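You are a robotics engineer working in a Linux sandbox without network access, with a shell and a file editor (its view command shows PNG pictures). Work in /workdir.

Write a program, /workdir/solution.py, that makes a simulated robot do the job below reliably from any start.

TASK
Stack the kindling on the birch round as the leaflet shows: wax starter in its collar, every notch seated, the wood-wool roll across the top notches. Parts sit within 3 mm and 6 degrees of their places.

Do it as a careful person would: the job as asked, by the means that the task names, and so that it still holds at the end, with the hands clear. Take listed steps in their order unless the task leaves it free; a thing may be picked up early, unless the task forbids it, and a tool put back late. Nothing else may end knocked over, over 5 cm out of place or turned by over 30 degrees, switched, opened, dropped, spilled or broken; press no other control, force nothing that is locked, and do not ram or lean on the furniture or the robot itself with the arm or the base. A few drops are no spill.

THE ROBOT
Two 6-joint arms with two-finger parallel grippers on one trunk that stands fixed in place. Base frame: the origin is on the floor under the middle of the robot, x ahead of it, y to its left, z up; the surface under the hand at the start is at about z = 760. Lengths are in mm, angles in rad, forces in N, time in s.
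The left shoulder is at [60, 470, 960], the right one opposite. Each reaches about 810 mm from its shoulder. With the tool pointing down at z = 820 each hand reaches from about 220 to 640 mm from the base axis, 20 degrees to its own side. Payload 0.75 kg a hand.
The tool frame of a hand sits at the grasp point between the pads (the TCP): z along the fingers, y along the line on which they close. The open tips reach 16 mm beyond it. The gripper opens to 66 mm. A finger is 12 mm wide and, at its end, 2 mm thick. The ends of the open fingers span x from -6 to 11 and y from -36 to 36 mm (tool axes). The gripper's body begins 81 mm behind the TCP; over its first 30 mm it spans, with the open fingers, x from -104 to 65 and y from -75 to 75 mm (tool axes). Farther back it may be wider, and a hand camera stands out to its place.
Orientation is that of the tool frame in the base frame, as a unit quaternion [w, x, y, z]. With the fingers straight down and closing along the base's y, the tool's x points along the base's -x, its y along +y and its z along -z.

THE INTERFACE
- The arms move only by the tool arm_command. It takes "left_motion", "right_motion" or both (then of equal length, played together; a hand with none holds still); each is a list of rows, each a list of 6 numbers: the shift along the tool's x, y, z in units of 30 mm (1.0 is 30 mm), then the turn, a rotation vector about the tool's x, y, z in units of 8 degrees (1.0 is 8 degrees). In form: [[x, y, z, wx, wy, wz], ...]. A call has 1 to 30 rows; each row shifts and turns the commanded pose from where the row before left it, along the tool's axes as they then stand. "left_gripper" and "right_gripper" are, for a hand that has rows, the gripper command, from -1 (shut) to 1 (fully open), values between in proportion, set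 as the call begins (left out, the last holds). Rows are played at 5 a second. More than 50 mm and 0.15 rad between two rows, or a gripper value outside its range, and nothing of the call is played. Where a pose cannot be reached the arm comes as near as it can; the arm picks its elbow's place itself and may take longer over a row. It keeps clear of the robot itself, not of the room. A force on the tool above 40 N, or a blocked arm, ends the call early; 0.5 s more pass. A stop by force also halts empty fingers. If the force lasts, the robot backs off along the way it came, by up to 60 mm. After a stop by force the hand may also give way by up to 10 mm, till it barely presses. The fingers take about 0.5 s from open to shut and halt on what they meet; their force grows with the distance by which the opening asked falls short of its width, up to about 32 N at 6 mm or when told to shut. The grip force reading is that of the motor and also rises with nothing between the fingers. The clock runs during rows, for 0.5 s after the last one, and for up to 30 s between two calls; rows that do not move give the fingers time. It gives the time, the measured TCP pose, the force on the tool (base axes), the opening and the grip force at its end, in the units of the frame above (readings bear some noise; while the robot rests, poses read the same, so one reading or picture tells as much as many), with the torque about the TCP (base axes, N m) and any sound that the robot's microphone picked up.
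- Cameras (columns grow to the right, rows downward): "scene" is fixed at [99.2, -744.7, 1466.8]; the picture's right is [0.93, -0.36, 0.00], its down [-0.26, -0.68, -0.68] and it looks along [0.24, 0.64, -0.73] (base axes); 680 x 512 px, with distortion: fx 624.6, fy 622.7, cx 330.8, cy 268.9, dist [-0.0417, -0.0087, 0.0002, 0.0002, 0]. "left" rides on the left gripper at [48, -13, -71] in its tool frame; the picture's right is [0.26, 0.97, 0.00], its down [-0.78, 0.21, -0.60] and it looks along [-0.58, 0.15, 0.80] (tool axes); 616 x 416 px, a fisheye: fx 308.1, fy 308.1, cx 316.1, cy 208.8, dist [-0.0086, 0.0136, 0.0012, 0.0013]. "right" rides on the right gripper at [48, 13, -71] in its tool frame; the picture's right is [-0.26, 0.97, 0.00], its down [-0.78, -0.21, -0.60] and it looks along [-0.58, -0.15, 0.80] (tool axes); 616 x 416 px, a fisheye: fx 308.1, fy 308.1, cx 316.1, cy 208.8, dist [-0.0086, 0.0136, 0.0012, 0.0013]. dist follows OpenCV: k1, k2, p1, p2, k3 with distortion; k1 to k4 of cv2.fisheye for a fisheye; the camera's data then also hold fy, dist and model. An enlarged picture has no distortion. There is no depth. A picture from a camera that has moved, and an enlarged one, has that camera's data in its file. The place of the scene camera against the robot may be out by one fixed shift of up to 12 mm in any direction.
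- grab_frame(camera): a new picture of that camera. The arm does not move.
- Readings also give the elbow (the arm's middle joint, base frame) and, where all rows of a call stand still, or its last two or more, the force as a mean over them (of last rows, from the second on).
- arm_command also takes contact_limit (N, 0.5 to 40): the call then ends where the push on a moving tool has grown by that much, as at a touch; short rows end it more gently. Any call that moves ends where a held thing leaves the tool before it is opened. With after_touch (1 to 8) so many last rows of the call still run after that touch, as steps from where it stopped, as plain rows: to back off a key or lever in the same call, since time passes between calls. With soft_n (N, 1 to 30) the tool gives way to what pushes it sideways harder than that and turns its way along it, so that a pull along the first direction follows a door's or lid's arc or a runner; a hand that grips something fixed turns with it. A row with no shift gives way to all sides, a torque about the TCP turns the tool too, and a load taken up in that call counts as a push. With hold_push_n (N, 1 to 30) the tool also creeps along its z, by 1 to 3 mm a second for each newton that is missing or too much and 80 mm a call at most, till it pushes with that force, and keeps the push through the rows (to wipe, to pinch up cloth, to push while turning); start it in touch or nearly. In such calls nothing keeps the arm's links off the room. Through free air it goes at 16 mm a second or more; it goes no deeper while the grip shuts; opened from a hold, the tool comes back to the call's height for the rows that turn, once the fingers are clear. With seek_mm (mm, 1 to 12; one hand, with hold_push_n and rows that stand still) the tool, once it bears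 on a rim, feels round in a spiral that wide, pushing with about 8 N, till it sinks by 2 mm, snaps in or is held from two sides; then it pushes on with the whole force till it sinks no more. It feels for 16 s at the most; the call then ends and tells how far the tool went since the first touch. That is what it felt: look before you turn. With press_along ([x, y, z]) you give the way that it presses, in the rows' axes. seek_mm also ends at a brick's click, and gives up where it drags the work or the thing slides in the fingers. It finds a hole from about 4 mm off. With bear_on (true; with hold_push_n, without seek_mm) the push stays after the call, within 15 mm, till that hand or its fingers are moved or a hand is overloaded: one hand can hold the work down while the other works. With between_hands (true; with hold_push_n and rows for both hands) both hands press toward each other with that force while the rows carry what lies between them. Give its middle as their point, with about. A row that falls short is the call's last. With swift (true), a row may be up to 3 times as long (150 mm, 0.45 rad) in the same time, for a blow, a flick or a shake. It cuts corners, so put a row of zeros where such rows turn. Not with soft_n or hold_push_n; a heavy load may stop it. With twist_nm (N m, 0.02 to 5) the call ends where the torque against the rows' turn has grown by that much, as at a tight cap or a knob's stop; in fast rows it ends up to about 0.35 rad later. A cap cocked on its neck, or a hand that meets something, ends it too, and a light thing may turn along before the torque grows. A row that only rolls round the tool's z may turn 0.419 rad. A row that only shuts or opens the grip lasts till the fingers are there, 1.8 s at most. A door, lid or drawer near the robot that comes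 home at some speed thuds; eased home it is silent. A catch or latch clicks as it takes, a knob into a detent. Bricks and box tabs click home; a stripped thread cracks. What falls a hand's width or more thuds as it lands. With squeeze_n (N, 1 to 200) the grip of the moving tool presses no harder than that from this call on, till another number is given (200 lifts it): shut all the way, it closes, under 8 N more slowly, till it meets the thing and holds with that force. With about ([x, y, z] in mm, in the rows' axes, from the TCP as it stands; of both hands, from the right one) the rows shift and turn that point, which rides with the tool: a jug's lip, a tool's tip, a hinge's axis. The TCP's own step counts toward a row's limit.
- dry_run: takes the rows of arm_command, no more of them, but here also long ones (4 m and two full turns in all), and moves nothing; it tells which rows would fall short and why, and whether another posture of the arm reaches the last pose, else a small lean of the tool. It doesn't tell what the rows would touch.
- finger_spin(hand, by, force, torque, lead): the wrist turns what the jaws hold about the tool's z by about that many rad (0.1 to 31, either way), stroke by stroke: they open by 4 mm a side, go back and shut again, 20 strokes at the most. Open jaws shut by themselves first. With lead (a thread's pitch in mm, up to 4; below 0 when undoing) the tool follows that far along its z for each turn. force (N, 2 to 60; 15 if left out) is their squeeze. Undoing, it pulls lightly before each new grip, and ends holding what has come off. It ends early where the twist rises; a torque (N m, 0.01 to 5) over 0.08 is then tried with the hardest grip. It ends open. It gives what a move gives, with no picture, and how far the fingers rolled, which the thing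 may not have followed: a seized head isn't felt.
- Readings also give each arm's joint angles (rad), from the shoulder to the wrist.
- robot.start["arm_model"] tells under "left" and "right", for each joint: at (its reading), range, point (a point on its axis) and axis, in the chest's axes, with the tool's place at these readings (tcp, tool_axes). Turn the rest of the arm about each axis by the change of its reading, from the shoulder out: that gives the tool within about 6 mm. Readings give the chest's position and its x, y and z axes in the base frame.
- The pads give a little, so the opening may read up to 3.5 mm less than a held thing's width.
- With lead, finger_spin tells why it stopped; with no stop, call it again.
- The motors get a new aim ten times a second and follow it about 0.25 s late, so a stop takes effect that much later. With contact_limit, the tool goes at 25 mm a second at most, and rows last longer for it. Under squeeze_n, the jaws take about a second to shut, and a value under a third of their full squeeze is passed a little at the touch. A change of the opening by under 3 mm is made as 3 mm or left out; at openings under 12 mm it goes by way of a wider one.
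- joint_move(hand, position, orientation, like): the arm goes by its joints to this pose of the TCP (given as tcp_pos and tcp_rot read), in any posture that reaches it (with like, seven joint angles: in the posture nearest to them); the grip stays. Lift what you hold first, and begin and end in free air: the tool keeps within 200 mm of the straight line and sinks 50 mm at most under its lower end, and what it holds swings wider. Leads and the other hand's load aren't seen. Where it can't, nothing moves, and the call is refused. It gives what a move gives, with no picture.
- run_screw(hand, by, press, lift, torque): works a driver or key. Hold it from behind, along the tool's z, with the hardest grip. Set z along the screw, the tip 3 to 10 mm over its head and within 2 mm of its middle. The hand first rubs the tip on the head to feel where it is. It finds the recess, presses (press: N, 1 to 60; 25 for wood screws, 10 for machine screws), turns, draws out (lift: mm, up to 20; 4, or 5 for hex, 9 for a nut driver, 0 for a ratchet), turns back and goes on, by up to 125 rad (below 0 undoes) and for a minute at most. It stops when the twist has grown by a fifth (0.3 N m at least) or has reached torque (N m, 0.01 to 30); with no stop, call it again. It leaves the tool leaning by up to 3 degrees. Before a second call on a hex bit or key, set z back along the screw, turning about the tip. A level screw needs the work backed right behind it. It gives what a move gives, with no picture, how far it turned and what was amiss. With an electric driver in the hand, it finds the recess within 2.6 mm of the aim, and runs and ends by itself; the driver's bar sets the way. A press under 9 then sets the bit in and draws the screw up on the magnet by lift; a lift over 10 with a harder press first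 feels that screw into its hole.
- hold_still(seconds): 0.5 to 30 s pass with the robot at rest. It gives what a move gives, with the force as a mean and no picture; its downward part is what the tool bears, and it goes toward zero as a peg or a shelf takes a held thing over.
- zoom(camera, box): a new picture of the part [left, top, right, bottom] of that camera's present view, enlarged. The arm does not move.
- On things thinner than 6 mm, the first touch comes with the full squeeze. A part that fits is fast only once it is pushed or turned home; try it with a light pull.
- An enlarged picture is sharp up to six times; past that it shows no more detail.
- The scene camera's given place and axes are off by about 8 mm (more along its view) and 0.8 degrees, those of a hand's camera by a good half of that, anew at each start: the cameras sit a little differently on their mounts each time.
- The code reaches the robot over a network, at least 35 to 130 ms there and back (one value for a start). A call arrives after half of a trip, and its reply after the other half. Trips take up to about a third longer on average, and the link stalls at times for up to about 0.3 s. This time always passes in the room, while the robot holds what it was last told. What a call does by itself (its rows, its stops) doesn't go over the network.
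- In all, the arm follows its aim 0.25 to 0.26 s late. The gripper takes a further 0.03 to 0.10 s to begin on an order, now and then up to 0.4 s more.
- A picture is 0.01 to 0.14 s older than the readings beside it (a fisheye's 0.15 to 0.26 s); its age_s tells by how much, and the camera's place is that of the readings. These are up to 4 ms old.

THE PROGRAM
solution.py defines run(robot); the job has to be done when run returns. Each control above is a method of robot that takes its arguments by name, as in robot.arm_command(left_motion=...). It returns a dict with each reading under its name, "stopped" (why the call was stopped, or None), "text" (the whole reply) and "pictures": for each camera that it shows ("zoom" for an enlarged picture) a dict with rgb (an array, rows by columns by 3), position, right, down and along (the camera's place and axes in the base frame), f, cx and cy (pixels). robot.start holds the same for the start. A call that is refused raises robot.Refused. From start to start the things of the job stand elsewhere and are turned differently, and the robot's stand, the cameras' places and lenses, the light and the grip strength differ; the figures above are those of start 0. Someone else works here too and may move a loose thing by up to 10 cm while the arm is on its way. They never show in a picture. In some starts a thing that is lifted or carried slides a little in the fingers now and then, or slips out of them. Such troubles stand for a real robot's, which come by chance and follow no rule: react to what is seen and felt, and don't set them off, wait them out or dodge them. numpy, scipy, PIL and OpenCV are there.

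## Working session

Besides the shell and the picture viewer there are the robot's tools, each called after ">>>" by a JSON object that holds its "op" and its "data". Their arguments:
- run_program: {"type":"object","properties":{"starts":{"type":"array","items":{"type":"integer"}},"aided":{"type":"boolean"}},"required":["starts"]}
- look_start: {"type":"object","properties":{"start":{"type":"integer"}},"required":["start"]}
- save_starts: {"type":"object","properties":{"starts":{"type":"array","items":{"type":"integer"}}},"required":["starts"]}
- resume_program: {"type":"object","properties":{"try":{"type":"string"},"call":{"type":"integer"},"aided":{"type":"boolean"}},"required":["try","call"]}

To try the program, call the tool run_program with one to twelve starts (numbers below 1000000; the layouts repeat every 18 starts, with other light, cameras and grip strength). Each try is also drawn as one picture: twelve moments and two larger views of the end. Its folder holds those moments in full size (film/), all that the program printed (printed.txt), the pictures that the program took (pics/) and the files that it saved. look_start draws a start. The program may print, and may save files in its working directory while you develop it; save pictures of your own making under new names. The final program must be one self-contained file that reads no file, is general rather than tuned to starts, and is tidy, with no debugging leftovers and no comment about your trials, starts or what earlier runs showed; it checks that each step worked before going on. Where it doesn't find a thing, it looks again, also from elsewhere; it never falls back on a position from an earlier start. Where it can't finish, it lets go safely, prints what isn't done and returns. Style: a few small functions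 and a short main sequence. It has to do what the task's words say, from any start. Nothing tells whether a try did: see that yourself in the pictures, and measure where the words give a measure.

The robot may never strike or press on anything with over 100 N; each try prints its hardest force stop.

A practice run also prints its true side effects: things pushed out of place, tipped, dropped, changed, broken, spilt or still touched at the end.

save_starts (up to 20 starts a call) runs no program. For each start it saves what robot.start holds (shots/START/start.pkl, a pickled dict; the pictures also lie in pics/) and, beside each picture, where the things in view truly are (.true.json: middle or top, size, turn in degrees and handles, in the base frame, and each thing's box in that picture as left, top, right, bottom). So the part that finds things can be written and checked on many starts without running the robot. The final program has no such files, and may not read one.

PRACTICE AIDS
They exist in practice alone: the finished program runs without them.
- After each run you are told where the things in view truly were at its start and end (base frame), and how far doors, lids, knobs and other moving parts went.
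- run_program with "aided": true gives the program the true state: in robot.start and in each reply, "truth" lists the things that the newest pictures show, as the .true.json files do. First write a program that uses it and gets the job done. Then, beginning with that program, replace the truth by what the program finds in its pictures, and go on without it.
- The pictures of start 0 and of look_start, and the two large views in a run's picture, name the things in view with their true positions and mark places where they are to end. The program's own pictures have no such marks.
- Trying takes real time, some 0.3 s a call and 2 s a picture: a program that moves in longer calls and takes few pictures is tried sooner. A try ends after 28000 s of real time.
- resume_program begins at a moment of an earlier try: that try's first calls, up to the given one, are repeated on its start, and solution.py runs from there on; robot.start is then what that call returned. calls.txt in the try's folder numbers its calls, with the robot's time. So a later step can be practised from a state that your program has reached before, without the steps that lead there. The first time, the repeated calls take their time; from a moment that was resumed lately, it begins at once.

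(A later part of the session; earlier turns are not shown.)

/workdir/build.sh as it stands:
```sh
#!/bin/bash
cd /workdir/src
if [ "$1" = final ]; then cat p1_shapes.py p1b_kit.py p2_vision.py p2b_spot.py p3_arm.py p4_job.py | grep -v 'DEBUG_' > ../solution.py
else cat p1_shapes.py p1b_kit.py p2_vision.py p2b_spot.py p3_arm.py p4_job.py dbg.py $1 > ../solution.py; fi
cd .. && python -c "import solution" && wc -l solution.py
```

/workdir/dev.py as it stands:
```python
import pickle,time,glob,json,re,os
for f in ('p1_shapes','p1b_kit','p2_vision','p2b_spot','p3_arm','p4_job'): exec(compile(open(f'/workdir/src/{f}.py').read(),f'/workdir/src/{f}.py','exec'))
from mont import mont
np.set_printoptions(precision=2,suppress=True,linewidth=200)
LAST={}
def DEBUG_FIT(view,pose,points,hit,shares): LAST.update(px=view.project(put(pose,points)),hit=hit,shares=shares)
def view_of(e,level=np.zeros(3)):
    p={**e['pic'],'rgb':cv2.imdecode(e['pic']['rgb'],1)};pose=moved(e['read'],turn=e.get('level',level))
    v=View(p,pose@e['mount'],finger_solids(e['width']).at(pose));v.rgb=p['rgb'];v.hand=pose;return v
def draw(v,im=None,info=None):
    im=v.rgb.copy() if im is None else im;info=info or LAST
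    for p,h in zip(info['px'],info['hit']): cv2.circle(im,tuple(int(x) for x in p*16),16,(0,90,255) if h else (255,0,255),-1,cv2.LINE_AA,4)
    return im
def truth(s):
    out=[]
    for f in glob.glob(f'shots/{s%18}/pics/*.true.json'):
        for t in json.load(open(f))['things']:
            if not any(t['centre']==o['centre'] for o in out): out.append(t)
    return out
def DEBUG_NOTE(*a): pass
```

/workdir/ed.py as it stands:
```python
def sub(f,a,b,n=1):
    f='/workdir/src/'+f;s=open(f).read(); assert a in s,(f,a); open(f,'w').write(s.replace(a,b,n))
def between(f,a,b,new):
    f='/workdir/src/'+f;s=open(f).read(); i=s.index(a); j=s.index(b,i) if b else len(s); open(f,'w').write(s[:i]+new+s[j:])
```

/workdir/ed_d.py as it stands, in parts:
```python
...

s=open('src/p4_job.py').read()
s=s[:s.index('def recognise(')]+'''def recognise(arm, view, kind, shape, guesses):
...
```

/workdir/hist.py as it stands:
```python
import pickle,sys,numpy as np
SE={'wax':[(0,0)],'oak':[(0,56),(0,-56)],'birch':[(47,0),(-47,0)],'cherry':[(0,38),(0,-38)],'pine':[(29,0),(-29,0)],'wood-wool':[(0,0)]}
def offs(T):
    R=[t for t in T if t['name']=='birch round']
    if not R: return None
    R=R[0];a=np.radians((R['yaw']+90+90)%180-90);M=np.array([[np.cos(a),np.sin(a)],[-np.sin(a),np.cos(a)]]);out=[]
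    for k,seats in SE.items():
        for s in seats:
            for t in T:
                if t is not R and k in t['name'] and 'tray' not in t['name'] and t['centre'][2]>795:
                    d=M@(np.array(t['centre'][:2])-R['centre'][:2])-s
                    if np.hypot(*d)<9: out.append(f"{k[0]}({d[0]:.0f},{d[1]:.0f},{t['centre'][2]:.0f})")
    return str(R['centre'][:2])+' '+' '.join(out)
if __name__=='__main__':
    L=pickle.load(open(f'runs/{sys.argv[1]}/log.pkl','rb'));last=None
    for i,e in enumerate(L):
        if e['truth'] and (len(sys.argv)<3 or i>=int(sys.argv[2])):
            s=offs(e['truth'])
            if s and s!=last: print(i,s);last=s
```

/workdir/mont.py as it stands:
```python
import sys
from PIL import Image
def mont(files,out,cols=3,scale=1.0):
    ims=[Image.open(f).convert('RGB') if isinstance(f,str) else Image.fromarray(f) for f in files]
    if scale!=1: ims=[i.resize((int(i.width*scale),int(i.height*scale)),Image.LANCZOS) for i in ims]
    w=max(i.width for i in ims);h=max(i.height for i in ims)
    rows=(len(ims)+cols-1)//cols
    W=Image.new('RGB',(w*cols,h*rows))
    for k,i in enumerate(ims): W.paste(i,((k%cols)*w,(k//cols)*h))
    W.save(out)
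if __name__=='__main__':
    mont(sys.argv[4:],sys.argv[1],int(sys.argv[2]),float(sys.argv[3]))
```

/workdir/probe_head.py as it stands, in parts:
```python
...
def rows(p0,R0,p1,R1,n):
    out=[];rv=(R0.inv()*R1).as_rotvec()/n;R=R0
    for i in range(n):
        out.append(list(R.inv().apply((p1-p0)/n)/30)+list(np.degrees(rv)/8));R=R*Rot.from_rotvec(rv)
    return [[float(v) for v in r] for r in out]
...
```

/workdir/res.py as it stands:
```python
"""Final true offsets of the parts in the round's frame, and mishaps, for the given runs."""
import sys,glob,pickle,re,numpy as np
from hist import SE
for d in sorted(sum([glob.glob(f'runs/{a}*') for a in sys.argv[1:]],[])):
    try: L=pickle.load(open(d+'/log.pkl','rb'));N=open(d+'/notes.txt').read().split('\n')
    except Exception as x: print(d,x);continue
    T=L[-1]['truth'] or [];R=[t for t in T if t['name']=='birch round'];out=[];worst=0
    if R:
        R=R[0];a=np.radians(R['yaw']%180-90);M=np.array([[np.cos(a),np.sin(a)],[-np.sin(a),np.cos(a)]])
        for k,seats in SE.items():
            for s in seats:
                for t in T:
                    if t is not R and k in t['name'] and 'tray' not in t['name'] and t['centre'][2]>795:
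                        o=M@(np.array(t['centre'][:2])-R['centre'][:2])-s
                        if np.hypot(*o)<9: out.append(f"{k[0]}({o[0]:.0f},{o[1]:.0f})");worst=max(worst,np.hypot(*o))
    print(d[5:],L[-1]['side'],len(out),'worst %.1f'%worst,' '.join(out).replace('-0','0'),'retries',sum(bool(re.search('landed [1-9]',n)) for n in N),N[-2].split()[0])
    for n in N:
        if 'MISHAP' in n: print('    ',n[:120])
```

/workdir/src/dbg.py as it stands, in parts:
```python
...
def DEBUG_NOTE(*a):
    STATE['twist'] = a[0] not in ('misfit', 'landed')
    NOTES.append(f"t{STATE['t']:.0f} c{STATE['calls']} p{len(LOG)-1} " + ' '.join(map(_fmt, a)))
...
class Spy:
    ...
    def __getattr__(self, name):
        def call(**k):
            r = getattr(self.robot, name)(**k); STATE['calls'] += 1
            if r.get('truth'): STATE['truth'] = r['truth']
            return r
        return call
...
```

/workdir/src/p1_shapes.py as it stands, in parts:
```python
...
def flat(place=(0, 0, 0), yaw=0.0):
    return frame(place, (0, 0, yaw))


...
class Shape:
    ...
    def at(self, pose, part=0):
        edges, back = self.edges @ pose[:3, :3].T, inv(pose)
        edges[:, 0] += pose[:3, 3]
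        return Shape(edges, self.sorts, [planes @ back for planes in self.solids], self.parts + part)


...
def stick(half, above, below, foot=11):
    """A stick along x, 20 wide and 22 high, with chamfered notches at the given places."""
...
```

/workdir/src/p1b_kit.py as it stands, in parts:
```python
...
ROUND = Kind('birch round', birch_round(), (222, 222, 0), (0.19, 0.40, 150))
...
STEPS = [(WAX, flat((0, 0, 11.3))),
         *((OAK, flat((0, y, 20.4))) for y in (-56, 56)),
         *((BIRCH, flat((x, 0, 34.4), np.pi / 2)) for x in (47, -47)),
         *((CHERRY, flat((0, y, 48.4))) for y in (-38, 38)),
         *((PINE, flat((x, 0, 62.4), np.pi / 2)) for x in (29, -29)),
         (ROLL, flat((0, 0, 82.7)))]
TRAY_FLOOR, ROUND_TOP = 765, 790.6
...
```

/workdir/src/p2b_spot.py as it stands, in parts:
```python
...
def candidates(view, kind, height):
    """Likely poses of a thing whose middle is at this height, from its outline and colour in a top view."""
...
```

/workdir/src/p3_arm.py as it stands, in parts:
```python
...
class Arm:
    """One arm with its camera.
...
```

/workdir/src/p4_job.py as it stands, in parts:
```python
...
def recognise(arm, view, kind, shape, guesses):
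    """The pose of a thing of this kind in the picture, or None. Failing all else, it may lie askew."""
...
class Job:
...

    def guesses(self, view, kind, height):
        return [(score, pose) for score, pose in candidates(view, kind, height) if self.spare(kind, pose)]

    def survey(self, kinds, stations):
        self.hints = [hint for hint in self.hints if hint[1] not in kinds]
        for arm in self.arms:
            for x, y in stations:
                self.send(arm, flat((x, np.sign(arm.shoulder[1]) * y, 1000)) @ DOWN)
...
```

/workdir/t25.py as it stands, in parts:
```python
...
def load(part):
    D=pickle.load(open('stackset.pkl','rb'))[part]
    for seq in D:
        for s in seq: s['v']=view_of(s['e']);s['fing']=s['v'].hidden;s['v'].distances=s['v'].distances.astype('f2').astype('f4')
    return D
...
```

>>> {"op": "run_program", "data": {"starts": [21,29], "aided": true}}

```text
start 21: the program ran to its end; ended at 2326 s after 1117 calls; force stops 0; side effects: wool lighter is still touched; picture: runs/019_start21/film.png
truly, at the start (base frame, mm): birch round middle [476.0, 117.0, 784.0], turned -93.0 degrees; notched oak stick middle [470.0, 518.0, 776.0], turned -180.0 degrees; notched oak stick middle [468.0, -213.0, 776.0], turned -180.0 degrees; notched birch stick middle [468.0, -266.0, 776.0], turned -180.0 degrees; notched birch stick middle [470.0, 412.0, 776.0], turned -180.0 degrees; notched cherry stick middle [470.0, 465.0, 776.0], turned -180.0 degrees; notched cherry stick middle [468.0, -107.0, 776.0], turned -180.0 degrees; notched pine stick middle [468.0, -160.0, 776.0], turned -180.0 degrees; notched pine stick middle [470.0, 359.0, 776.0], turned -180.0 degrees; wax starter middle [440.0, 303.0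, 777.0], turned 90.0 degrees; wood-wool roll middle [468.0, -52.0, 779.0], turned 90.0 degrees; green kindling tray middle [470.0, 410.0, 765.0], turned -90.0 degrees; black kindling tray middle [468.0, -158.0, 765.0], turned -90.0 degrees; kindling leaflet middle [725.0, 132.0, 893.0], turned -90.0 degrees
truly, at the end (base frame, mm): birch round middle [477.0, 118.0, 784.0], turned -93.0 degrees; notched oak stick middle [480.0, 174.0, 811.0], turned 177.0 degrees; notched oak stick middle [474.0, 62.0, 811.0], turned -3.0 degrees; notched birch stick middle [524.0, 115.0, 825.0], turned -93.0 degrees; notched birch stick middle [430.0, 120.0, 825.0], turned 87.0 degrees; notched cherry stick middle [479.0, 156.0, 839.0], turned 177.0 degrees; notched cherry stick middle [475.0, 80.0, 839.0], turned -3.0 degrees; notched pine stick middle [505.0, 116.0, 853.0], turned -93.0 degrees; notched pine stick middle [448.0, 119.0, 853.0], turned 86.0 degrees; wax starter middle [477.0, 118.0, 802.0], turned 76.0 degrees; wood-wool roll middle [125.0, 5.0, 847.0], turned 178.0 degrees; orange t-shirt middle [466.0, -476.0, 803.0], its own corners (two of the hem, then the upper outer ends) [[509.0, -395.0, 768.0], [535.0, -563.0, 778.0], [482.0, -541.0, 767.0], [465.0, -441.0, 767.0]], the middle of its top edge [408.0, -564.0, 773.0], 19% lying open; green kindling tray middle [470.0, 410.0, 765.0], turned -90.0 degrees; flat t-shirt basket middle [480.0, -465.0, 775.0], turned 90.0 degrees; black kindling tray middle [468.0, -158.0, 765.0], turned -90.0 degrees; left table drawer middle [510.0, 500.0, 650.0], slid to 0.0 (shut 0.0, open 330.0)
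truly, parts that move: left table drawer slides from 0 (shut) to 330 (open) mm: 0 at the start, 0 to 0 on the way, 0 at the end; remote power key slides from 0 (shut) to 2 (open) mm: -0 at the start, -0 to -0 on the way, -0 at the end; right table drawer slides from 0 (shut) to 330 (open) mm: 0 at the start, 0 to 0 on the way, 0 at the end; remote louder key slides from 0 (shut) to 2 (open) mm: -0 at the start, -0 to -0 on the way, -0 at the end; remote channel key slides from 0 (shut) to 2 (open) mm: -0 at the start, -0 to -0 on the way, -0 at the end
Not finished, as no birch round is to be found. Still to place: wood-wool roll
real 3048 s steps 10 mishaps 21

start 29: the program ran to its end; ended at 1517 s after 711 calls; force stops 0; side effects: kindling cherry0 is still touched; picture: runs/019_start29/film.png
truly, at the start (base frame, mm): birch round middle [427.0, -118.0, 784.0], turned -86.0 degrees; notched oak stick middle [420.0, 268.0, 776.0], turned -180.0 degrees; notched oak stick middle [424.0, -468.0, 776.0], turned -178.0 degrees; notched birch stick middle [425.0, -521.0, 776.0], turned -178.0 degrees; notched birch stick middle [420.0, 162.0, 776.0], turned -180.0 degrees; notched cherry stick middle [420.0, 215.0, 776.0], turned -180.0 degrees; notched cherry stick middle [420.0, -362.0, 776.0], turned -178.0 degrees; notched pine stick middle [422.0, -415.0, 776.0], turned -178.0 degrees; notched pine stick middle [420.0, 109.0, 776.0], turned -180.0 degrees; wax starter middle [390.0, 53.0, 777.0], turned 90.0 degrees; wood-wool roll middle [418.0, -307.0, 779.0], turned 92.0 degrees; green kindling tray middle [420.0, 160.0, 765.0], turned -90.0 degrees; black kindling tray middle [422.0, -413.0, 765.0], turned -88.0 degrees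; kindling leaflet middle [687.0, -81.0, 893.0], turned -98.0 degrees; left table drawer middle [460.0, 250.0, 650.0], slid to 0.0 (shut 0.0, open 330.0); television remote middle [669.0, 230.0, 772.0], turned 180.0 degrees
truly, at the end (base frame, mm): birch round middle [427.0, -118.0, 784.0], turned -86.0 degrees; notched oak stick middle [424.0, -63.0, 811.0], turned 4.0 degrees; notched oak stick middle [432.0, -175.0, 811.0], turned -176.0 degrees; notched birch stick middle [382.0, -121.0, 825.0], turned -86.0 degrees; notched birch stick middle [475.0, -116.0, 825.0], turned 94.0 degrees; notched cherry stick middle [114.0, -2.0, 844.0], turned 87.0 degrees; notched cherry stick middle [431.0, -156.0, 839.0], turned -176.0 degrees; notched pine stick middle [422.0, -415.0, 776.0], turned -178.0 degrees; notched pine stick middle [420.0, 109.0, 776.0], turned -180.0 degrees; wax starter middle [428.0, -118.0, 802.0], turned 76.0 degrees; wood-wool roll middle [418.0, -307.0, 779.0], turned 92.0 degrees; green shorts middle [443.0, 478.0, 792.0], its own corners (two of the hem, then the upper outer ends) [[450.0, 522.0, 768.0], [444.0, 419.0, 767.0], [432.0, 429.0, 793.0], [398.0, 430.0, 767.0]], the middle of its top edge [453.0, 390.0, 803.0], 27% lying open; flat shorts basket middle [430.0, 465.0, 775.0], turned 90.0 degrees; black kindling tray middle [422.0, -413.0, 765.0], turned -88.0 degrees; green kindling tray middle [420.0, 160.0, 765.0], turned -90.0 degrees; right table drawer middle [460.0, -450.0, 650.0], slid to 0.0 (shut 0.0, open 330.0)
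truly, parts that move: left table drawer slides from 0 (shut) to 330 (open) mm: 0 at the start, 0 to 0 on the way, 0 at the end; right table drawer slides from 0 (shut) to 330 (open) mm: 0 at the start, 0 to 0 on the way, 0 at the end; remote power key slides from 0 (shut) to 2 (open) mm: -0 at the start, -0 to -0 on the way, -0 at the end; remote channel key slides from 0 (shut) to 2 (open) mm: -0 at the start, -0 to -0 on the way, -0 at the end; remote louder key slides from 0 (shut) to 2 (open) mm: -0 at the start, -0 to -0 on the way, -0 at the end; remote mute key slides from 0 (shut) to 2 (open) mm: -0 at the start, -0 to -0 on the way, -0 at the end; remote quieter key slides from 0 (shut) to 2 (open) mm: -0 at the start, -0 to -0 on the way, -0 at the end
Not finished, as no birch round is to be found. Still to place: cherry stick, pine stick, pine stick, wood-wool roll
real 2166 s steps 7 mishaps 14
```

```bash
cd /workdir && grep -E "INJECT|MISHAP|STEP" runs/019_start21/notes.txt | cut -c1-110 | head -36; tail -4 runs/019_start21/notes.txt | cut -c1-250; tail -5 runs/019_start21/calls.txt | cut -c1-250
```

```text
t34 c15 p5 STEP wax starter
t60 c29 p9 INJECT round
t60 c29 p9 MISHAP the round is no longer where it was
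t78 c42 p14 INJECT check
t78 c43 p15 MISHAP the wax starter has not stayed in its seat
t107 c66 p21 STEP oak stick
t179 c109 p30 STEP oak stick
t210 c129 p35 INJECT check
t210 c130 p36 MISHAP the oak stick has not stayed in its seat
t235 c151 p42 STEP birch stick
t288 c181 p48 INJECT round
t288 c181 p48 MISHAP the round is no longer where it was
t400 c237 p71 STEP birch stick
t422 c250 p74 MISHAP INJECT put back
t458 c276 p81 STEP cherry stick
t510 c304 p86 MISHAP INJECT put back
t550 c333 p93 STEP cherry stick
t569 c345 p96 INJECT round
t569 c345 p96 MISHAP the round is no longer where it was
t690 c397 p117 MISHAP no birch round is to be found
t811 c445 p138 MISHAP no birch round is to be found
t930 c493 p159 MISHAP no birch round is to be found
t1047 c541 p180 MISHAP no birch round is to be found
t1163 c589 p201 MISHAP no birch round is to be found
t1291 c649 p225 STEP pine stick
t1361 c690 p234 STEP pine stick
t1392 c710 p239 INJECT check
t1392 c711 p240 MISHAP the pine stick has not stayed in its seat
t1416 c731 p246 STEP wood-wool roll
t1471 c761 p252 INJECT round
t1471 c761 p252 MISHAP the round is no longer where it was
t1589 c812 p273 MISHAP no birch round is to be found
t1706 c860 p294 MISHAP no birch round is to be found
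t1820 c908 p315 MISHAP no birch round is to be found
t1938 c956 p336 MISHAP no birch round is to be found
t2059 c1008 p357 MISHAP no birch round is to be found
t2309 c1110 p399 recognise birch round 1 0.34 0.06 [323 172 824 yaw 84 tilt 16.3]
t2309 c1110 p399 recognise birch round 1 0.30 0.27 [441 134 851 yaw -87 tilt 19.0]
t2309 c1110 p399 MISHAP no birch round is to be found
t2316 c1112 p400 held 0.84 [0.1 -0.2 -0.2 0.1 0.2 0.1]
1113 2318.5 s arm_command
1114 2319.6 s arm_command
1115 2320.6 s arm_command
1116 2321.9 s arm_command
1117 2326.5 s arm_command
```

```bash
cd /workdir && grep -n -A16 "INJECT round" runs/019_start29/notes.txt | cut -c1-130 | tail -36; tail -3 runs/019_start29/notes.txt | cut -c1-250
```

```text
--
170:t325 c195 p56 INJECT round
171-t325 c195 p56 track 0.25 [7.4 -10.4 -5.4 -2.1 -1.5 2.1]
172-t325 c195 p56 MISHAP the round is no longer where it was
173-t329 c197 p57 held 0.88 [-0.2 -0.1 0.1 0.9 -0.1 -0.1]
174-t329 c197 p57 recognise birch round 0 0.40 0.35 [437 -126 774 yaw -85 tilt 2.3]
175-t329 c197 p57 recognise birch round 0 0.24 0.40 [419 -206 801 yaw -72 tilt 1.7]
176-t329 c197 p57 recognise birch round 0 0.28 0.36 [457 -277 783 yaw 90 tilt 4.4]
177-t329 c197 p57 recognise birch round 0 0.17 0.28 [371 -160 777 yaw -84 tilt 2.0]
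178-t329 c197 p57 recognise birch round 0 0.16 0.21 [376 60 787 yaw -89 tilt 3.3]
179-t329 c197 p57 recognise birch round 0 0.31 0.17 [475 -72 765 yaw 14 tilt 8.5]
180-t329 c197 p57 recognise birch round 1 0.40 0.25 [442 -125 762 yaw -84 tilt 8.6]
181-t329 c197 p57 recognise birch round 1 0.24 0.45 [423 -217 762 yaw -79 tilt 14.5]
182-t329 c197 p57 recognise birch round 1 0.25 0.37 [461 -291 779 yaw 87 tilt 9.6]
183-t329 c197 p57 recognise birch round 1 0.43 0.23 [362 -137 842 yaw -86 tilt 15.2]
184-t329 c197 p57 recognise birch round 1 0.08 0.08 [377 30 849 yaw -82 tilt 2.4]
185-t329 c197 p57 recognise birch round 1 0.30 0.18 [474 -72 763 yaw 15 tilt 9.6]
186-t337 c199 p58 held 0.94 [0.1 0.1 -0.3 -0.0 0.3 0.0]
--
345:t617 c359 p104 INJECT round
346-t617 c359 p104 track 0.17 [6.4 -1.1 -6.0 -1.3 -0.3 -1.7]
347-t617 c359 p104 MISHAP the round is no longer where it was
348-t620 c361 p105 held 0.92 [-0.1 -0.0 0.2 0.5 -0.1 -0.1]
349-t620 c361 p105 recognise birch round 0 0.26 0.20 [401 -186 800 yaw -95 tilt 4.3]
350-t620 c361 p105 recognise birch round 0 0.18 0.17 [276 -166 789 yaw 8 tilt 3.9]
351-t620 c361 p105 recognise birch round 0 0.38 0.03 [435 -108 777 yaw 1 tilt 6.3]
352-t620 c361 p105 recognise birch round 0 0.27 0.24 [339 -136 804 yaw 2 tilt 1.6]
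353-t620 c361 p105 recognise birch round 0 0.30 0.21 [348 -270 817 yaw -89 tilt 5.8]
354-t620 c361 p105 recognise birch round 0 0.34 0.06 [417 -68 800 yaw 4 tilt 6.1]
355-t620 c361 p105 recognise birch round 1 0.33 0.11 [391 -178 809 yaw -90 tilt 22.0]
356-t620 c361 p105 recognise birch round 1 0.14 0.21 [269 -180 764 yaw 11 tilt 19.2]
357-t620 c361 p105 recognise birch round 1 0.42 0.10 [441 -109 774 yaw 3 tilt 13.2]
358-t620 c361 p105 recognise birch round 1 0.36 0.17 [342 -118 844 yaw 2 tilt 2.0]
359-t620 c361 p105 recognise birch round 1 0.33 0.17 [347 -270 817 yaw -89 tilt 6.3]
360-t620 c361 p105 recognise birch round 1 0.25 0.16 [436 -68 738 yaw 7 tilt 15.6]
361-t629 c363 p106 held 0.97 [0.1 -0.0 -0.1 -0.2 0.2 0.0]
t1494 c703 p251 recognise birch round 1 0.33 0.29 [416 597 759 yaw -89 tilt 2.6]
t1494 c703 p251 MISHAP no birch round is to be found
t1506 c706 p252 held 0.95 [-0.0 0.0 -0.1 -0.2 -0.0 0.0]
```

```bash
cd /workdir && python - <<'EOF'
from ed import *
sub('p4_job.py','''    def guesses(self, view, kind, height):
        return [(score''','''    def guesses(self, view, kind, height):
        """What looks like the thing in this view. A round under a stack is told by its topmost stick."""
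        if kind is ROUND and len(self.shifts) > 1:
            top, seat = STEPS[len(self.shifts) - 1]
            return [(score, pose @ flat(yaw=yaw) @ inv(seat))
                    for score, pose in candidates(view, top, height + seat[2, 3]) for yaw in (0, np.pi)]
        return [(score''')
EOF
cat > t27.py <<'EOF'
from dev import *
import sys
class A: tilt_doubt=3
class R: start=None
for run in ('019_start21','019_start29'):
    L=pickle.load(open(f'runs/{run}/log.pkl','rb'));N=open(f'runs/{run}/notes.txt').read().split('\n');n=-1;seen=set();todo=[]
    for l in N:
        if ' STEP ' in l: n+=1
        if 'INJECT round' in l and n: todo.append((n,int(l.split()[2][1:])))
    for n,p0 in todo:
        job=Job.__new__(Job);job.shifts=np.zeros((n,2));job.base=None
        for p in range(p0+1,p0+11):
            e=L[p];v=view_of(e);T=[t for t in e['truth'] if t['name']=='birch round']
            if not T or norm(np.array(T[0]['centre'][:2])-e['read'][:2,3])>170: continue
            if e['width']<40: v.hidden+=STEPS[n][0].shape.at(e['fits'][0]['pose'])
            c=np.array(T[0]['centre'][:2]);G=job.guesses(v,ROUND,ROUND_TOP);d=[norm(g[:2,3]-c) for s,g in G];k=int(np.argmin(np.array(d)>15))
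            r=recognise(A,v,ROUND,job.stack,G) if p<p0+4 else None
            print(run,n,p,'hand off',(e['read'][:2,3]-c).round(),'rank',k,'d %.0f'%d[k],None if r is None else (r[:2,3]-c).round(),flush=True)
EOF
OMP_NUM_THREADS=1 python t27.py
```

```text
019_start21 3 49 hand off [-19.  40.] rank 1 d 6 [-5. -3.]
019_start21 3 54 hand off [-149.  -34.] rank 0 d 28 None
019_start21 6 97 hand off [-84.  62.] rank 4 d 6 [-8.  1.]
019_start21 6 102 hand off [-151.  -33.] rank 0 d 147 None
019_start21 9 253 hand off [-32. -48.] rank 0 d 4 [-4. -3.]
019_start21 9 258 hand off [-148.  -34.] rank 0 d 18 None
019_start29 3 57 hand off [-18.  31.] rank 1 d 1 [-1. -0.]
019_start29 3 65 hand off [-100.   38.] rank 5 d 1 None
019_start29 6 105 hand off [-82.  46.] rank 0 d 29 None
019_start29 6 113 hand off [-100.   32.] rank 0 d 2 None
```

```bash
cd /workdir && cat > src/inject_b.py <<'EOF'

RNG = None; ARMED = {}
_lift = Arm.lift
def lift(self, rise):
    global RNG
    if RNG is None: RNG = np.random.default_rng(int(abs(self.robot.start['left_tcp_pos'][0] * 10 + self.robot.start['right_tcp_pos'][1] * 1000)))
    _lift(self, rise)
    if self.load and rise > 30 and RNG.random() < P_DROP: ARMED[self.side] = int(RNG.integers(2, 13))
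P_DROP = 0.35
Arm.lift = lift
def arm_command(self, **k):
    side = 'left' if 'left_motion' in k else 'right'; rows = k[side + '_motion']; call = Spy.__getattr__(self, 'arm_command')
    if side in ARMED and len(rows) > 4 and side + '_gripper' not in k:
        n = min(ARMED.pop(side), len(rows) - 1); call(**{side + '_motion': rows[:n]})
        call(**{side + '_motion': rows[n:n + 1] + [[0] * 6], side + '_gripper': 0.6}, squeeze_n=200)
        r = call(**{side + '_motion': [[0] * 6] * 3, side + '_gripper': -1.0})
        DEBUG_NOTE('INJECT drop row', n, np.array(r[side + '_tcp_pos']))
        return {**r, 'stopped': 'INJECTED drop'}
    return call(**k)
Spy.arm_command = arm_command
EOF
./build.sh inject_b.py; cat > drops.py <<'EOF'
import sys,glob,pickle,re,numpy as np
NM={'wax':'wax','oak':'oak','birch':'birch stick','cherry':'cherry','pine':'pine','wood-wool':'roll'}
for d in sorted(sum([glob.glob(f'runs/{a}*') for a in sys.argv[1:]],[])):
    L=pickle.load(open(d+'/log.pkl','rb'));N=open(d+'/notes.txt').read().split('\n')
    for i,n in enumerate(N):
        if ' STEP ' in n: kind=n.split()[4]
        if 'INJECT drop' in n or 'left the tool' in n:
            p=int(n.split()[2][1:])+1;e=L[min(p,len(L)-1)];T=[t for t in e['truth'] if NM[kind] in t['name']];t=min(T,key=lambda t:np.hypot(*(t['centre'][:2]-e['read'][:2,3]))) if T else None
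            nxt=next((x for x in N[i+2:] if 'MISHAP' in x or ' width ' in x),'')
            print(d[5:],kind,' '.join(n.split()[2:])[:60].replace('INJECT drop ',''),t and (t['centre'],t['yaw'],t['tilt']),'->',' '.join(nxt.split()[2:])[:60])
EOF
python drops.py 013 014 | cut -c1-190
```

```text
966 solution.py
013_start4 birch p35 MOVE stopped in row 3 (right hand): the held thing left  ([342.0, -271.0, 776.0], 177.0, 0) -> p37 width 19.50
013_start4 birch p35 MISHAP the right arm stopped in row 3 (right hand): the  ([342.0, -271.0, 776.0], 177.0, 0) -> p37 width 19.50
013_start4 pine p61 MOVE stopped in row 3 (right hand): the held thing left  ([349.0, -158.0, 776.0], 177.0, 0) -> p63 width 18.90
013_start4 pine p61 MISHAP the right arm stopped in row 3 (right hand): the  ([349.0, -158.0, 776.0], 177.0, 0) -> p63 width 18.90
013_start5 birch p29 MOVE stopped in row 4 (right hand): the held thing left  ([364.0, -173.0, 776.0], 180.0, 0) -> p31 width 19.10
013_start5 birch p29 MISHAP the right arm stopped in row 4 (right hand): the  ([364.0, -173.0, 776.0], 180.0, 0) -> p31 width 19.10
013_start5 birch p31 MOVE stopped in row 4 (right hand): the held thing left  ([359.0, -178.0, 776.0], 178.0, 0) -> p33 width 18.80
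013_start5 birch p31 MISHAP the right arm stopped in row 4 (right hand): the  ([359.0, -178.0, 776.0], 178.0, 0) -> p33 width 18.80
014_start10 oak p24 MOVE stopped in row 3 (left hand): the held thing left t ([361.0, 323.0, 776.0], -180.0, 0) -> p26 width 18.90
014_start10 oak p24 MISHAP the left arm stopped in row 3 (left hand): the he ([361.0, 323.0, 776.0], -180.0, 0) -> p26 width 18.90
014_start15 pine p72 MOVE stopped in row 3 (left hand): the held thing left t ([371.0, 161.0, 776.0], -174.0, 0) -> p74 width 18.90
014_start15 pine p72 MISHAP the left arm stopped in row 3 (left hand): the he ([371.0, 161.0, 776.0], -174.0, 0) -> p74 width 18.90
```

>>> {"op": "run_program", "data": {"starts": [19,20,32,23], "aided": true}}

```text
start 19: the program ran to its end; ended at 1292 s after 650 calls; force stops 0; side effects: none; picture: runs/020_start19/film.png
truly, at the start (base frame, mm): birch round middle [415.0, 121.0, 784.0], turned -91.0 degrees; notched oak stick middle [368.0, 518.0, 776.0], turned 179.0 degrees; notched oak stick middle [370.0, -215.0, 776.0], turned -180.0 degrees; notched birch stick middle [370.0, -268.0, 776.0], turned -180.0 degrees; notched birch stick middle [366.0, 413.0, 776.0], turned 179.0 degrees; notched cherry stick middle [367.0, 465.0, 776.0], turned 179.0 degrees; notched cherry stick middle [370.0, -109.0, 776.0], turned -180.0 degrees; notched pine stick middle [370.0, -162.0, 776.0], turned -180.0 degrees; notched pine stick middle [364.0, 360.0, 776.0], turned 179.0 degrees; wax starter middle [333.0, 304.0, 777.0], turned 89.0 degrees; wood-wool roll middle [370.0, -54.0, 779.0], turned 90.0 degrees; black kindling tray middle [370.0, -160.0, 765.0], turned -90.0 degrees; green kindling tray middle [366.0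, 411.0, 765.0], turned -91.0 degrees; remote power key middle [550.0, 472.0, 784.0], slid to -0.0 (shut 0.0, open 2.0); teaspoon middle [590.0, -240.0, 767.0], turned 170.0 degrees; remote louder key middle [584.0, 470.0, 784.0], slid to -0.0 (shut 0.0, open 2.0)
truly, at the end (base frame, mm): birch round middle [416.0, 121.0, 784.0], turned -91.0 degrees; notched oak stick middle [415.0, 66.0, 811.0], turned 179.0 degrees; notched oak stick middle [416.0, 178.0, 811.0], turned -1.0 degrees; notched birch stick middle [463.0, 122.0, 825.0], turned -91.0 degrees; notched birch stick middle [369.0, 123.0, 825.0], turned 90.0 degrees; notched cherry stick middle [415.0, 85.0, 839.0], turned 179.0 degrees; notched cherry stick middle [64.0, 174.0, 56.0], turned -14.0 degrees; notched pine stick middle [370.0, -162.0, 776.0], turned -180.0 degrees; notched pine stick middle [364.0, 360.0, 776.0], turned 179.0 degrees; wax starter middle [416.0, 121.0, 802.0], turned 70.0 degrees; wood-wool roll middle [370.0, -54.0, 779.0], turned 90.0 degrees; orange t-shirt middle [360.0, -476.0, 797.0], its own corners (two of the hem, then the upper outer ends) [[409.0, -395.0, 768.0], [434.0, -562.0, 778.0], [382.0, -541.0, 767.0], [366.0, -441.0, 767.0]], the middle of its top edge [309.0, -565.0, 772.0], 20% lying open; green kindling tray middle [366.0, 411.0, 765.0], turned -91.0 degrees; flat t-shirt basket middle [380.0, -465.0, 775.0], turned 90.0 degrees; remote power key middle [550.0, 472.0, 784.0], slid to -0.0 (shut 0.0, open 2.0); black kindling tray middle [370.0, -160.0, 765.0], turned -90.0 degrees
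truly, parts that move: remote power key slides from 0 (shut) to 2 (open) mm: -0 at the start, -0 to -0 on the way, -0 at the end; remote louder key slides from 0 (shut) to 2 (open) mm: -0 at the start, -0 to -0 on the way, -0 at the end; remote channel key slides from 0 (shut) to 2 (open) mm: -0 at the start, -0 to -0 on the way, -0 at the end; left table drawer slides from 0 (shut) to 330 (open) mm: 0 at the start, 0 to 0 on the way, 0 at the end; right table drawer slides from 0 (shut) to 330 (open) mm: 0 at the start, 0 to 0 on the way, 0 at the end
Not finished, as no cherry stick is to be found. Still to place: cherry stick, pine stick, pine stick, wood-wool roll
real 3323 s steps 7 mishaps 13

start 20: the program ran to its end; ended at 706 s after 413 calls; force stops 2, the hardest at 44 N; side effects: none; picture: runs/020_start20/film.png
truly, at the start (base frame, mm): birch round middle [411.0, 117.0, 784.0], turned -87.0 degrees; notched oak stick middle [368.0, 513.0, 776.0], turned 176.0 degrees; notched oak stick middle [364.0, -218.0, 776.0], turned -178.0 degrees; notched birch stick middle [365.0, -271.0, 776.0], turned -178.0 degrees; notched birch stick middle [360.0, 407.0, 776.0], turned 176.0 degrees; notched cherry stick middle [364.0, 460.0, 776.0], turned 176.0 degrees; notched cherry stick middle [361.0, -112.0, 776.0], turned -178.0 degrees; notched pine stick middle [362.0, -165.0, 776.0], turned -178.0 degrees; notched pine stick middle [356.0, 354.0, 776.0], turned 176.0 degrees; wax starter middle [322.0, 301.0, 777.0], turned 86.0 degrees; wood-wool roll middle [359.0, -57.0, 779.0], turned 92.0 degrees; black kindling tray middle [362.0, -163.0, 765.0], turned -88.0 degrees; green kindling tray middle [360.0, 405.0, 765.0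], turned -94.0 degrees; remote power key middle [550.0, 472.0, 784.0], slid to -0.0 (shut 0.0, open 2.0); kindling leaflet middle [662.0, 120.0, 893.0], turned -91.0 degrees; teaspoon middle [590.0, -240.0, 767.0], turned 170.0 degrees
truly, at the end (base frame, mm): birch round middle [411.0, 117.0, 784.0], turned -87.0 degrees; notched oak stick middle [408.0, 173.0, 811.0], turned -177.0 degrees; notched oak stick middle [414.0, 61.0, 811.0], turned 3.0 degrees; notched birch stick middle [458.0, 119.0, 825.0], turned -87.0 degrees; notched birch stick middle [364.0, 114.0, 825.0], turned 93.0 degrees; notched cherry stick middle [413.0, 78.0, 839.0], turned -177.0 degrees; notched cherry stick middle [374.0, -229.0, 775.0], turned 180.0 degrees; notched pine stick middle [363.0, -198.0, 775.0], turned 178.0 degrees; notched pine stick middle [356.0, 354.0, 776.0], turned 176.0 degrees; wax starter middle [410.0, 117.0, 802.0], turned 75.0 degrees; wood-wool roll middle [360.0, -57.0, 779.0], turned 92.0 degrees; orange t-shirt middle [364.0, -478.0, 800.0], its own corners (two of the hem, then the upper outer ends) [[409.0, -395.0, 768.0], [435.0, -563.0, 778.0], [382.0, -541.0, 767.0], [365.0, -441.0, 767.0]], the middle of its top edge [308.0, -564.0, 772.0], 19% lying open; green kindling tray middle [360.0, 405.0, 765.0], turned -94.0 degrees; flat t-shirt basket middle [380.0, -465.0, 775.0], turned 90.0 degrees; remote power key middle [550.0, 472.0, 784.0], slid to -0.0 (shut 0.0, open 2.0); black kindling tray middle [363.0, -163.0, 765.0], turned -88.0 degrees
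truly, parts that move: remote power key slides from 0 (shut) to 2 (open) mm: -0 at the start, -0 to -0 on the way, -0 at the end; remote louder key slides from 0 (shut) to 2 (open) mm: -0 at the start, -0 to -0 on the way, -0 at the end; remote channel key slides from 0 (shut) to 2 (open) mm: -0 at the start, -0 to -0 on the way, -0 at the end; left table drawer slides from 0 (shut) to 330 (open) mm: 0 at the start, 0 to 0 on the way, 0 at the end; right table drawer slides from 0 (shut) to 330 (open) mm: 0 at the start, 0 to 0 on the way, 0 at the end
Not finished, as the right arm stopped in row 3 (right hand): the force on the tool passed its limit at 42 N (the readings are from after the stop); the commanded pose is now the measured one. Still to place: cherry stick, pine stick, pine stick, wood-wool roll
real 1082 s steps 7 mishaps 12

start 32: the program ran to its end; ended at 996 s after 450 calls; force stops 1, the hardest at 44 N; side effects: kindling oak0 on the floor; picture: runs/020_start32/film.png
truly, at the start (base frame, mm): birch round middle [449.0, -124.0, 784.0], turned -85.0 degrees; notched oak stick middle [439.0, 270.0, 776.0], turned 177.0 degrees; notched oak stick middle [420.0, -465.0, 776.0], turned -180.0 degrees; notched birch stick middle [420.0, -518.0, 776.0], turned -180.0 degrees; notched birch stick middle [433.0, 164.0, 776.0], turned 177.0 degrees; notched cherry stick middle [436.0, 217.0, 776.0], turned 177.0 degrees; notched cherry stick middle [420.0, -359.0, 776.0], turned 180.0 degrees; notched pine stick middle [420.0, -412.0, 776.0], turned -180.0 degrees; notched pine stick middle [430.0, 112.0, 776.0], turned 177.0 degrees; wax starter middle [396.0, 57.0, 777.0], turned 87.0 degrees; wood-wool roll middle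 [420.0, -304.0, 779.0], turned 90.0 degrees; black kindling tray middle [420.0, -410.0, 765.0], turned -90.0 degrees; green kindling tray middle [433.0, 162.0, 765.0], turned -93.0 degrees; teaspoon middle [640.0, -490.0, 767.0], turned 170.0 degrees; remote power key middle [600.0, 222.0, 784.0], slid to -0.0 (shut 0.0, open 2.0); kindling leaflet middle [706.0, -140.0, 893.0], turned -92.0 degrees
truly, at the end (base frame, mm): birch round middle [449.0, -124.0, 784.0], turned -85.0 degrees; notched oak stick middle [551.0, 20.0, 11.0], turned 142.0 degrees; notched oak stick middle [455.0, -180.0, 811.0], turned -175.0 degrees; notched birch stick middle [420.0, -518.0, 776.0], turned 180.0 degrees; notched birch stick middle [433.0, 164.0, 776.0], turned 177.0 degrees; notched cherry stick middle [436.0, 217.0, 776.0], turned 177.0 degrees; notched cherry stick middle [420.0, -359.0, 776.0], turned 180.0 degrees; notched pine stick middle [420.0, -412.0, 776.0], turned 180.0 degrees; notched pine stick middle [430.0, 112.0, 776.0], turned 177.0 degrees; wax starter middle [450.0, -123.0, 802.0], turned 72.0 degrees; wood-wool roll middle [420.0, -304.0, 779.0], turned 90.0 degrees; green shorts middle [441.0, 484.0, 792.0], its own corners (two of the hem, then the upper outer ends) [[448.0, 528.0, 768.0], [442.0, 425.0, 767.0], [429.0, 435.0, 793.0], [395.0, 437.0, 767.0]], the middle of its top edge [450.0, 396.0, 803.0], 27% lying open; flat shorts basket middle [427.0, 471.0, 775.0], turned 90.0 degrees; black kindling tray middle [420.0, -410.0, 765.0], turned -90.0 degrees; green kindling tray middle [433.0, 162.0, 765.0], turned -93.0 degrees; orange t-shirt middle [416.0, -726.0, 803.0], its own corners (two of the hem, then the upper outer ends) [[459.0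, -645.0, 768.0], [485.0, -813.0, 778.0], [432.0, -791.0, 767.0], [415.0, -691.0, 767.0]], the middle of its top edge [358.0, -814.0, 773.0], 19% lying open
truly, parts that move: remote power key slides from 0 (shut) to 2 (open) mm: -0 at the start, -0 to -0 on the way, -0 at the end; right table drawer slides from 0 (shut) to 330 (open) mm: 0 at the start, 0 to 0 on the way, 0 at the end; left table drawer slides from 0 (shut) to 330 (open) mm: 0 at the start, 0 to 0 on the way, 0 at the end; remote channel key slides from 0 (shut) to 2 (open) mm: -0 at the start, -0 to -0 on the way, -0 at the end; remote louder key slides from 0 (shut) to 2 (open) mm: -0 at the start, -0 to -0 on the way, -0 at the end; table lamp switch slides from 0 (shut) to 2 (open) mm: -0 at the start, -0 to -0 on the way, -0 at the end; remote mute key slides from 0 (shut) to 2 (open) mm: -0 at the start, -0 to -0 on the way, -0 at the end
Not finished, as no oak stick is to be found. Still to place: oak stick, birch stick, birch stick, cherry stick, cherry stick, pine stick, pine stick, wood-wool roll
real 1062 s steps 3 mishaps 8

start 23: the program ran to its end; ended at 687 s after 452 calls; force stops 0; side effects: none; picture: runs/020_start23/film.png
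truly, at the start (base frame, mm): birch round middle [390.0, 223.0, 784.0], turned -97.0 degrees; notched oak stick middle [370.0, 618.0, 776.0], turned -180.0 degrees; notched oak stick middle [370.0, -115.0, 776.0], turned -180.0 degrees; notched birch stick middle [370.0, -168.0, 776.0], turned -180.0 degrees; notched birch stick middle [370.0, 512.0, 776.0], turned -180.0 degrees; notched cherry stick middle [370.0, 565.0, 776.0], turned -180.0 degrees; notched cherry stick middle [370.0, -9.0, 776.0], turned 180.0 degrees; notched pine stick middle [370.0, -62.0, 776.0], turned -180.0 degrees; notched pine stick middle [370.0, 459.0, 776.0], turned -180.0 degrees; wax starter middle [340.0, 403.0, 777.0], turned 90.0 degrees; wood-wool roll middle [370.0, 46.0, 779.0], turned 90.0 degrees; black kindling tray middle [370.0, -60.0, 765.0], turned -90.0 degrees; green kindling tray middle [370.0, 510.0, 765.0], turned -90.0 degrees; teaspoon middle [590.0, -140.0, 767.0], turned 170.0 degrees; kindling leaflet middle [648.0, 201.0, 893.0], turned -88.0 degrees; television remote middle [619.0, 580.0, 772.0], turned 180.0 degrees
truly, at the end (base frame, mm): birch round middle [390.0, 222.0, 784.0], turned -97.0 degrees; notched oak stick middle [398.0, 277.0, 811.0], turned 173.0 degrees; notched oak stick middle [384.0, 167.0, 811.0], turned -7.0 degrees; notched birch stick middle [437.0, 217.0, 825.0], turned -98.0 degrees; notched birch stick middle [344.0, 228.0, 825.0], turned 83.0 degrees; notched cherry stick middle [386.0, 184.0, 839.0], turned 172.0 degrees; notched cherry stick middle [396.0, 260.0, 839.0], turned 172.0 degrees; notched pine stick middle [362.0, 227.0, 853.0], turned -98.0 degrees; notched pine stick middle [421.0, 219.0, 853.0],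 turned 82.0 degrees; wax starter middle [391.0, 222.0, 802.0], turned 66.0 degrees; wood-wool roll middle [390.0, 221.0, 874.0], turned 82.0 degrees; orange t-shirt middle [366.0, -376.0, 803.0], its own corners (two of the hem, then the upper outer ends) [[409.0, -295.0, 768.0], [435.0, -463.0, 778.0], [382.0, -441.0, 767.0], [365.0, -341.0, 767.0]], the middle of its top edge [308.0, -464.0, 773.0], 19% lying open; flat t-shirt basket middle [380.0, -365.0, 775.0], turned 90.0 degrees; green kindling tray middle [370.0, 510.0, 765.0], turned -90.0 degrees; remote power key middle [550.0, 572.0, 784.0], slid to -0.0 (shut 0.0, open 2.0); mug middle [600.0, -420.0, 807.0], turned -70.0 degrees
truly, parts that move: left table drawer slides from 0 (shut) to 330 (open) mm: 0 at the start, 0 to 0 on the way, 0 at the end; remote power key slides from 0 (shut) to 2 (open) mm: -0 at the start, -0 to -0 on the way, -0 at the end; remote louder key slides from 0 (shut) to 2 (open) mm: -0 at the start, -0 to -0 on the way, -0 at the end; right table drawer slides from 0 (shut) to 330 (open) mm: 0 at the start, 0 to 0 on the way, 0 at the end; remote quieter key slides from 0 (shut) to 2 (open) mm: -0 at the start, -0 to -0 on the way, -0 at the end
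real 749 s steps 10 mishaps 12
```

```bash
cd /workdir && sed -i "s/if 'INJECT drop' in n or 'left the tool' in n:/if 'INJECT drop' in n or ('left the tool' in n and 'MISHAP' in n):/; s/t\['centre'\]\[:2\]-e/np.array(t['centre'][:2])-e/" drops.py && python drops.py 020 | sed 's/\.0//g' | cut -c1-175; python res.py 020_start23 | head -1; for s in 19 20 32; do grep MISHAP runs/020_start$s/notes.txt | grep -v INJECT | cut -c1-120 | uniq -f3 -c; done
```

```text
020_start19 wax p8 row 10 [415.9 119 886.4] ([415, 122, 802], 71, 0) -> p8 MISHAP the left arm INJECTED drop
020_start19 oak p25 row 3 [167.4 20.4 895.9] ([142, 12, 844], -84, 0) -> p25 MISHAP the left arm INJECTED drop
020_start19 cherry p51 row 6 [232.4 28.7 898.2] ([64, 174, 56], -14, 90) -> p51 MISHAP the left arm INJECTED drop
020_start20 birch p29 row 4 [354.1 -241.2 896.1] ([370, -268, 776], -179, 0) -> p29 MISHAP the right arm INJECTED drop
020_start20 cherry p46 row 2 [360.9 -101.7 897.1] ([368, -154, 775], 175, 90) -> p46 MISHAP the right arm INJECTED drop
020_start20 cherry p49 row 3 [369.8 -147.9 896.1] ([368, -148, 775], 179, 90) -> p49 MISHAP the right arm INJECTED drop
020_start20 cherry p72 row 3 [370.5 -137.5 895] ([374, -229, 775], 180, 90) -> p72 MISHAP the right arm INJECTED drop
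020_start23 birch p29 MISHAP the right arm stopped in row 4 (right hand): the  ([374, -172, 776], -179, 0) -> p31 width 18.90
020_start23 birch p31 row 3 [383.1 -176.4 893.5] ([377, -170, 776], -179, 0) -> p31 MISHAP the right arm INJECTED drop
020_start23 cherry p54 row 9 [393.6 166 901.9] ([386, 184, 839], 172, 0) -> p54 MISHAP the left arm INJECTED drop
020_start23 cherry p56 row 7 [401 254.5 891.7] ([395, 261, 839], 173, 0) -> p56 MISHAP the left arm INJECTED drop
020_start23 pine p64 row 7 [388.8 393.6 922.6] ([383, 413, 776], 159, 0) -> p64 MISHAP the left arm INJECTED drop
020_start23 pine p66 row 5 [395.6 376.1 922.9] ([397, 398, 779], 150, 3) -> p66 MISHAP the left arm INJECTED drop
020_start23 wood-wool p83 row 11 [388.6 218 928.4] ([389, 221, 874], 82, 0) -> p83 MISHAP the left arm INJECTED drop
020_start23 wood-wool p85 row 4 [389.8 219.3 931.4] ([388, 223, 873], 82, 0) -> p85 MISHAP the left arm INJECTED drop
020_start23 wood-wool p87 row 4 [389.2 219.9 933.3] ([387, 224, 873], 82, 0) -> p87 MISHAP the left arm INJECTED drop
020_start23 wood-wool p89 row 4 [387.8 220.1 934.6] ([386, 224, 873], 82, 0) -> p89 MISHAP the left arm INJECTED drop
020_start23 wood-wool p91 row 4 [387.9 220.3 934.5] ([386, 225, 874], 81, 0) -> p91 MISHAP the left arm INJECTED drop
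020_start23 wood-wool p95 row 4 [391.5 220.2 936.1] ([389, 224, 873], 82, 0) -> p95 MISHAP the left arm INJECTED drop
020_start32 oak p23 row 3 [177.4 -2.9 891] ([455, -180, 811], -175, 0) -> p23 MISHAP the right arm INJECTED drop
020_start23 left 10 worst 2.3 w(1,0) o(1,0) o(1,1) b(0,1) b(1,0) c(1,0) c(1,0) p(2,1) p(1,2) w(0,-1) retries 0 t683
      1 t361 c227 p55 MISHAP the fingers do not get down beside the cherry stick
      1 t377 c239 p58 MISHAP the cherry stick is not in the fingers
      8 t534 c320 p87 MISHAP no cherry stick is to be found
      1 t324 c209 p51 MISHAP the fingers do not get down beside the cherry stick
      1 t423 c265 p70 MISHAP the cherry stick is no longer where it was
      2 t551 c331 p95 MISHAP no cherry stick is to be found
      2 t672 c390 p122 MISHAP the cherry stick is no longer where it was
      1 t692 c404 p126 MISHAP the right arm stopped in row 3 (right hand): the force on the tool passed its limit at 44 N (the r
      1 t702 c412 p128 MISHAP the right arm stopped in row 3 (right hand): the force on the tool passed its limit at 42 N (the r
      1 t267 c142 p45 MISHAP no oak stick is to be found
      1 t399 c197 p68 MISHAP the oak stick is no longer where it was
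      1 t508 c243 p88 MISHAP the left arm stopped in row 18 (left hand): the force on the tool passed its limit at 44 N (the rea
      4 t627 c295 p111 MISHAP no oak stick is to be found
```

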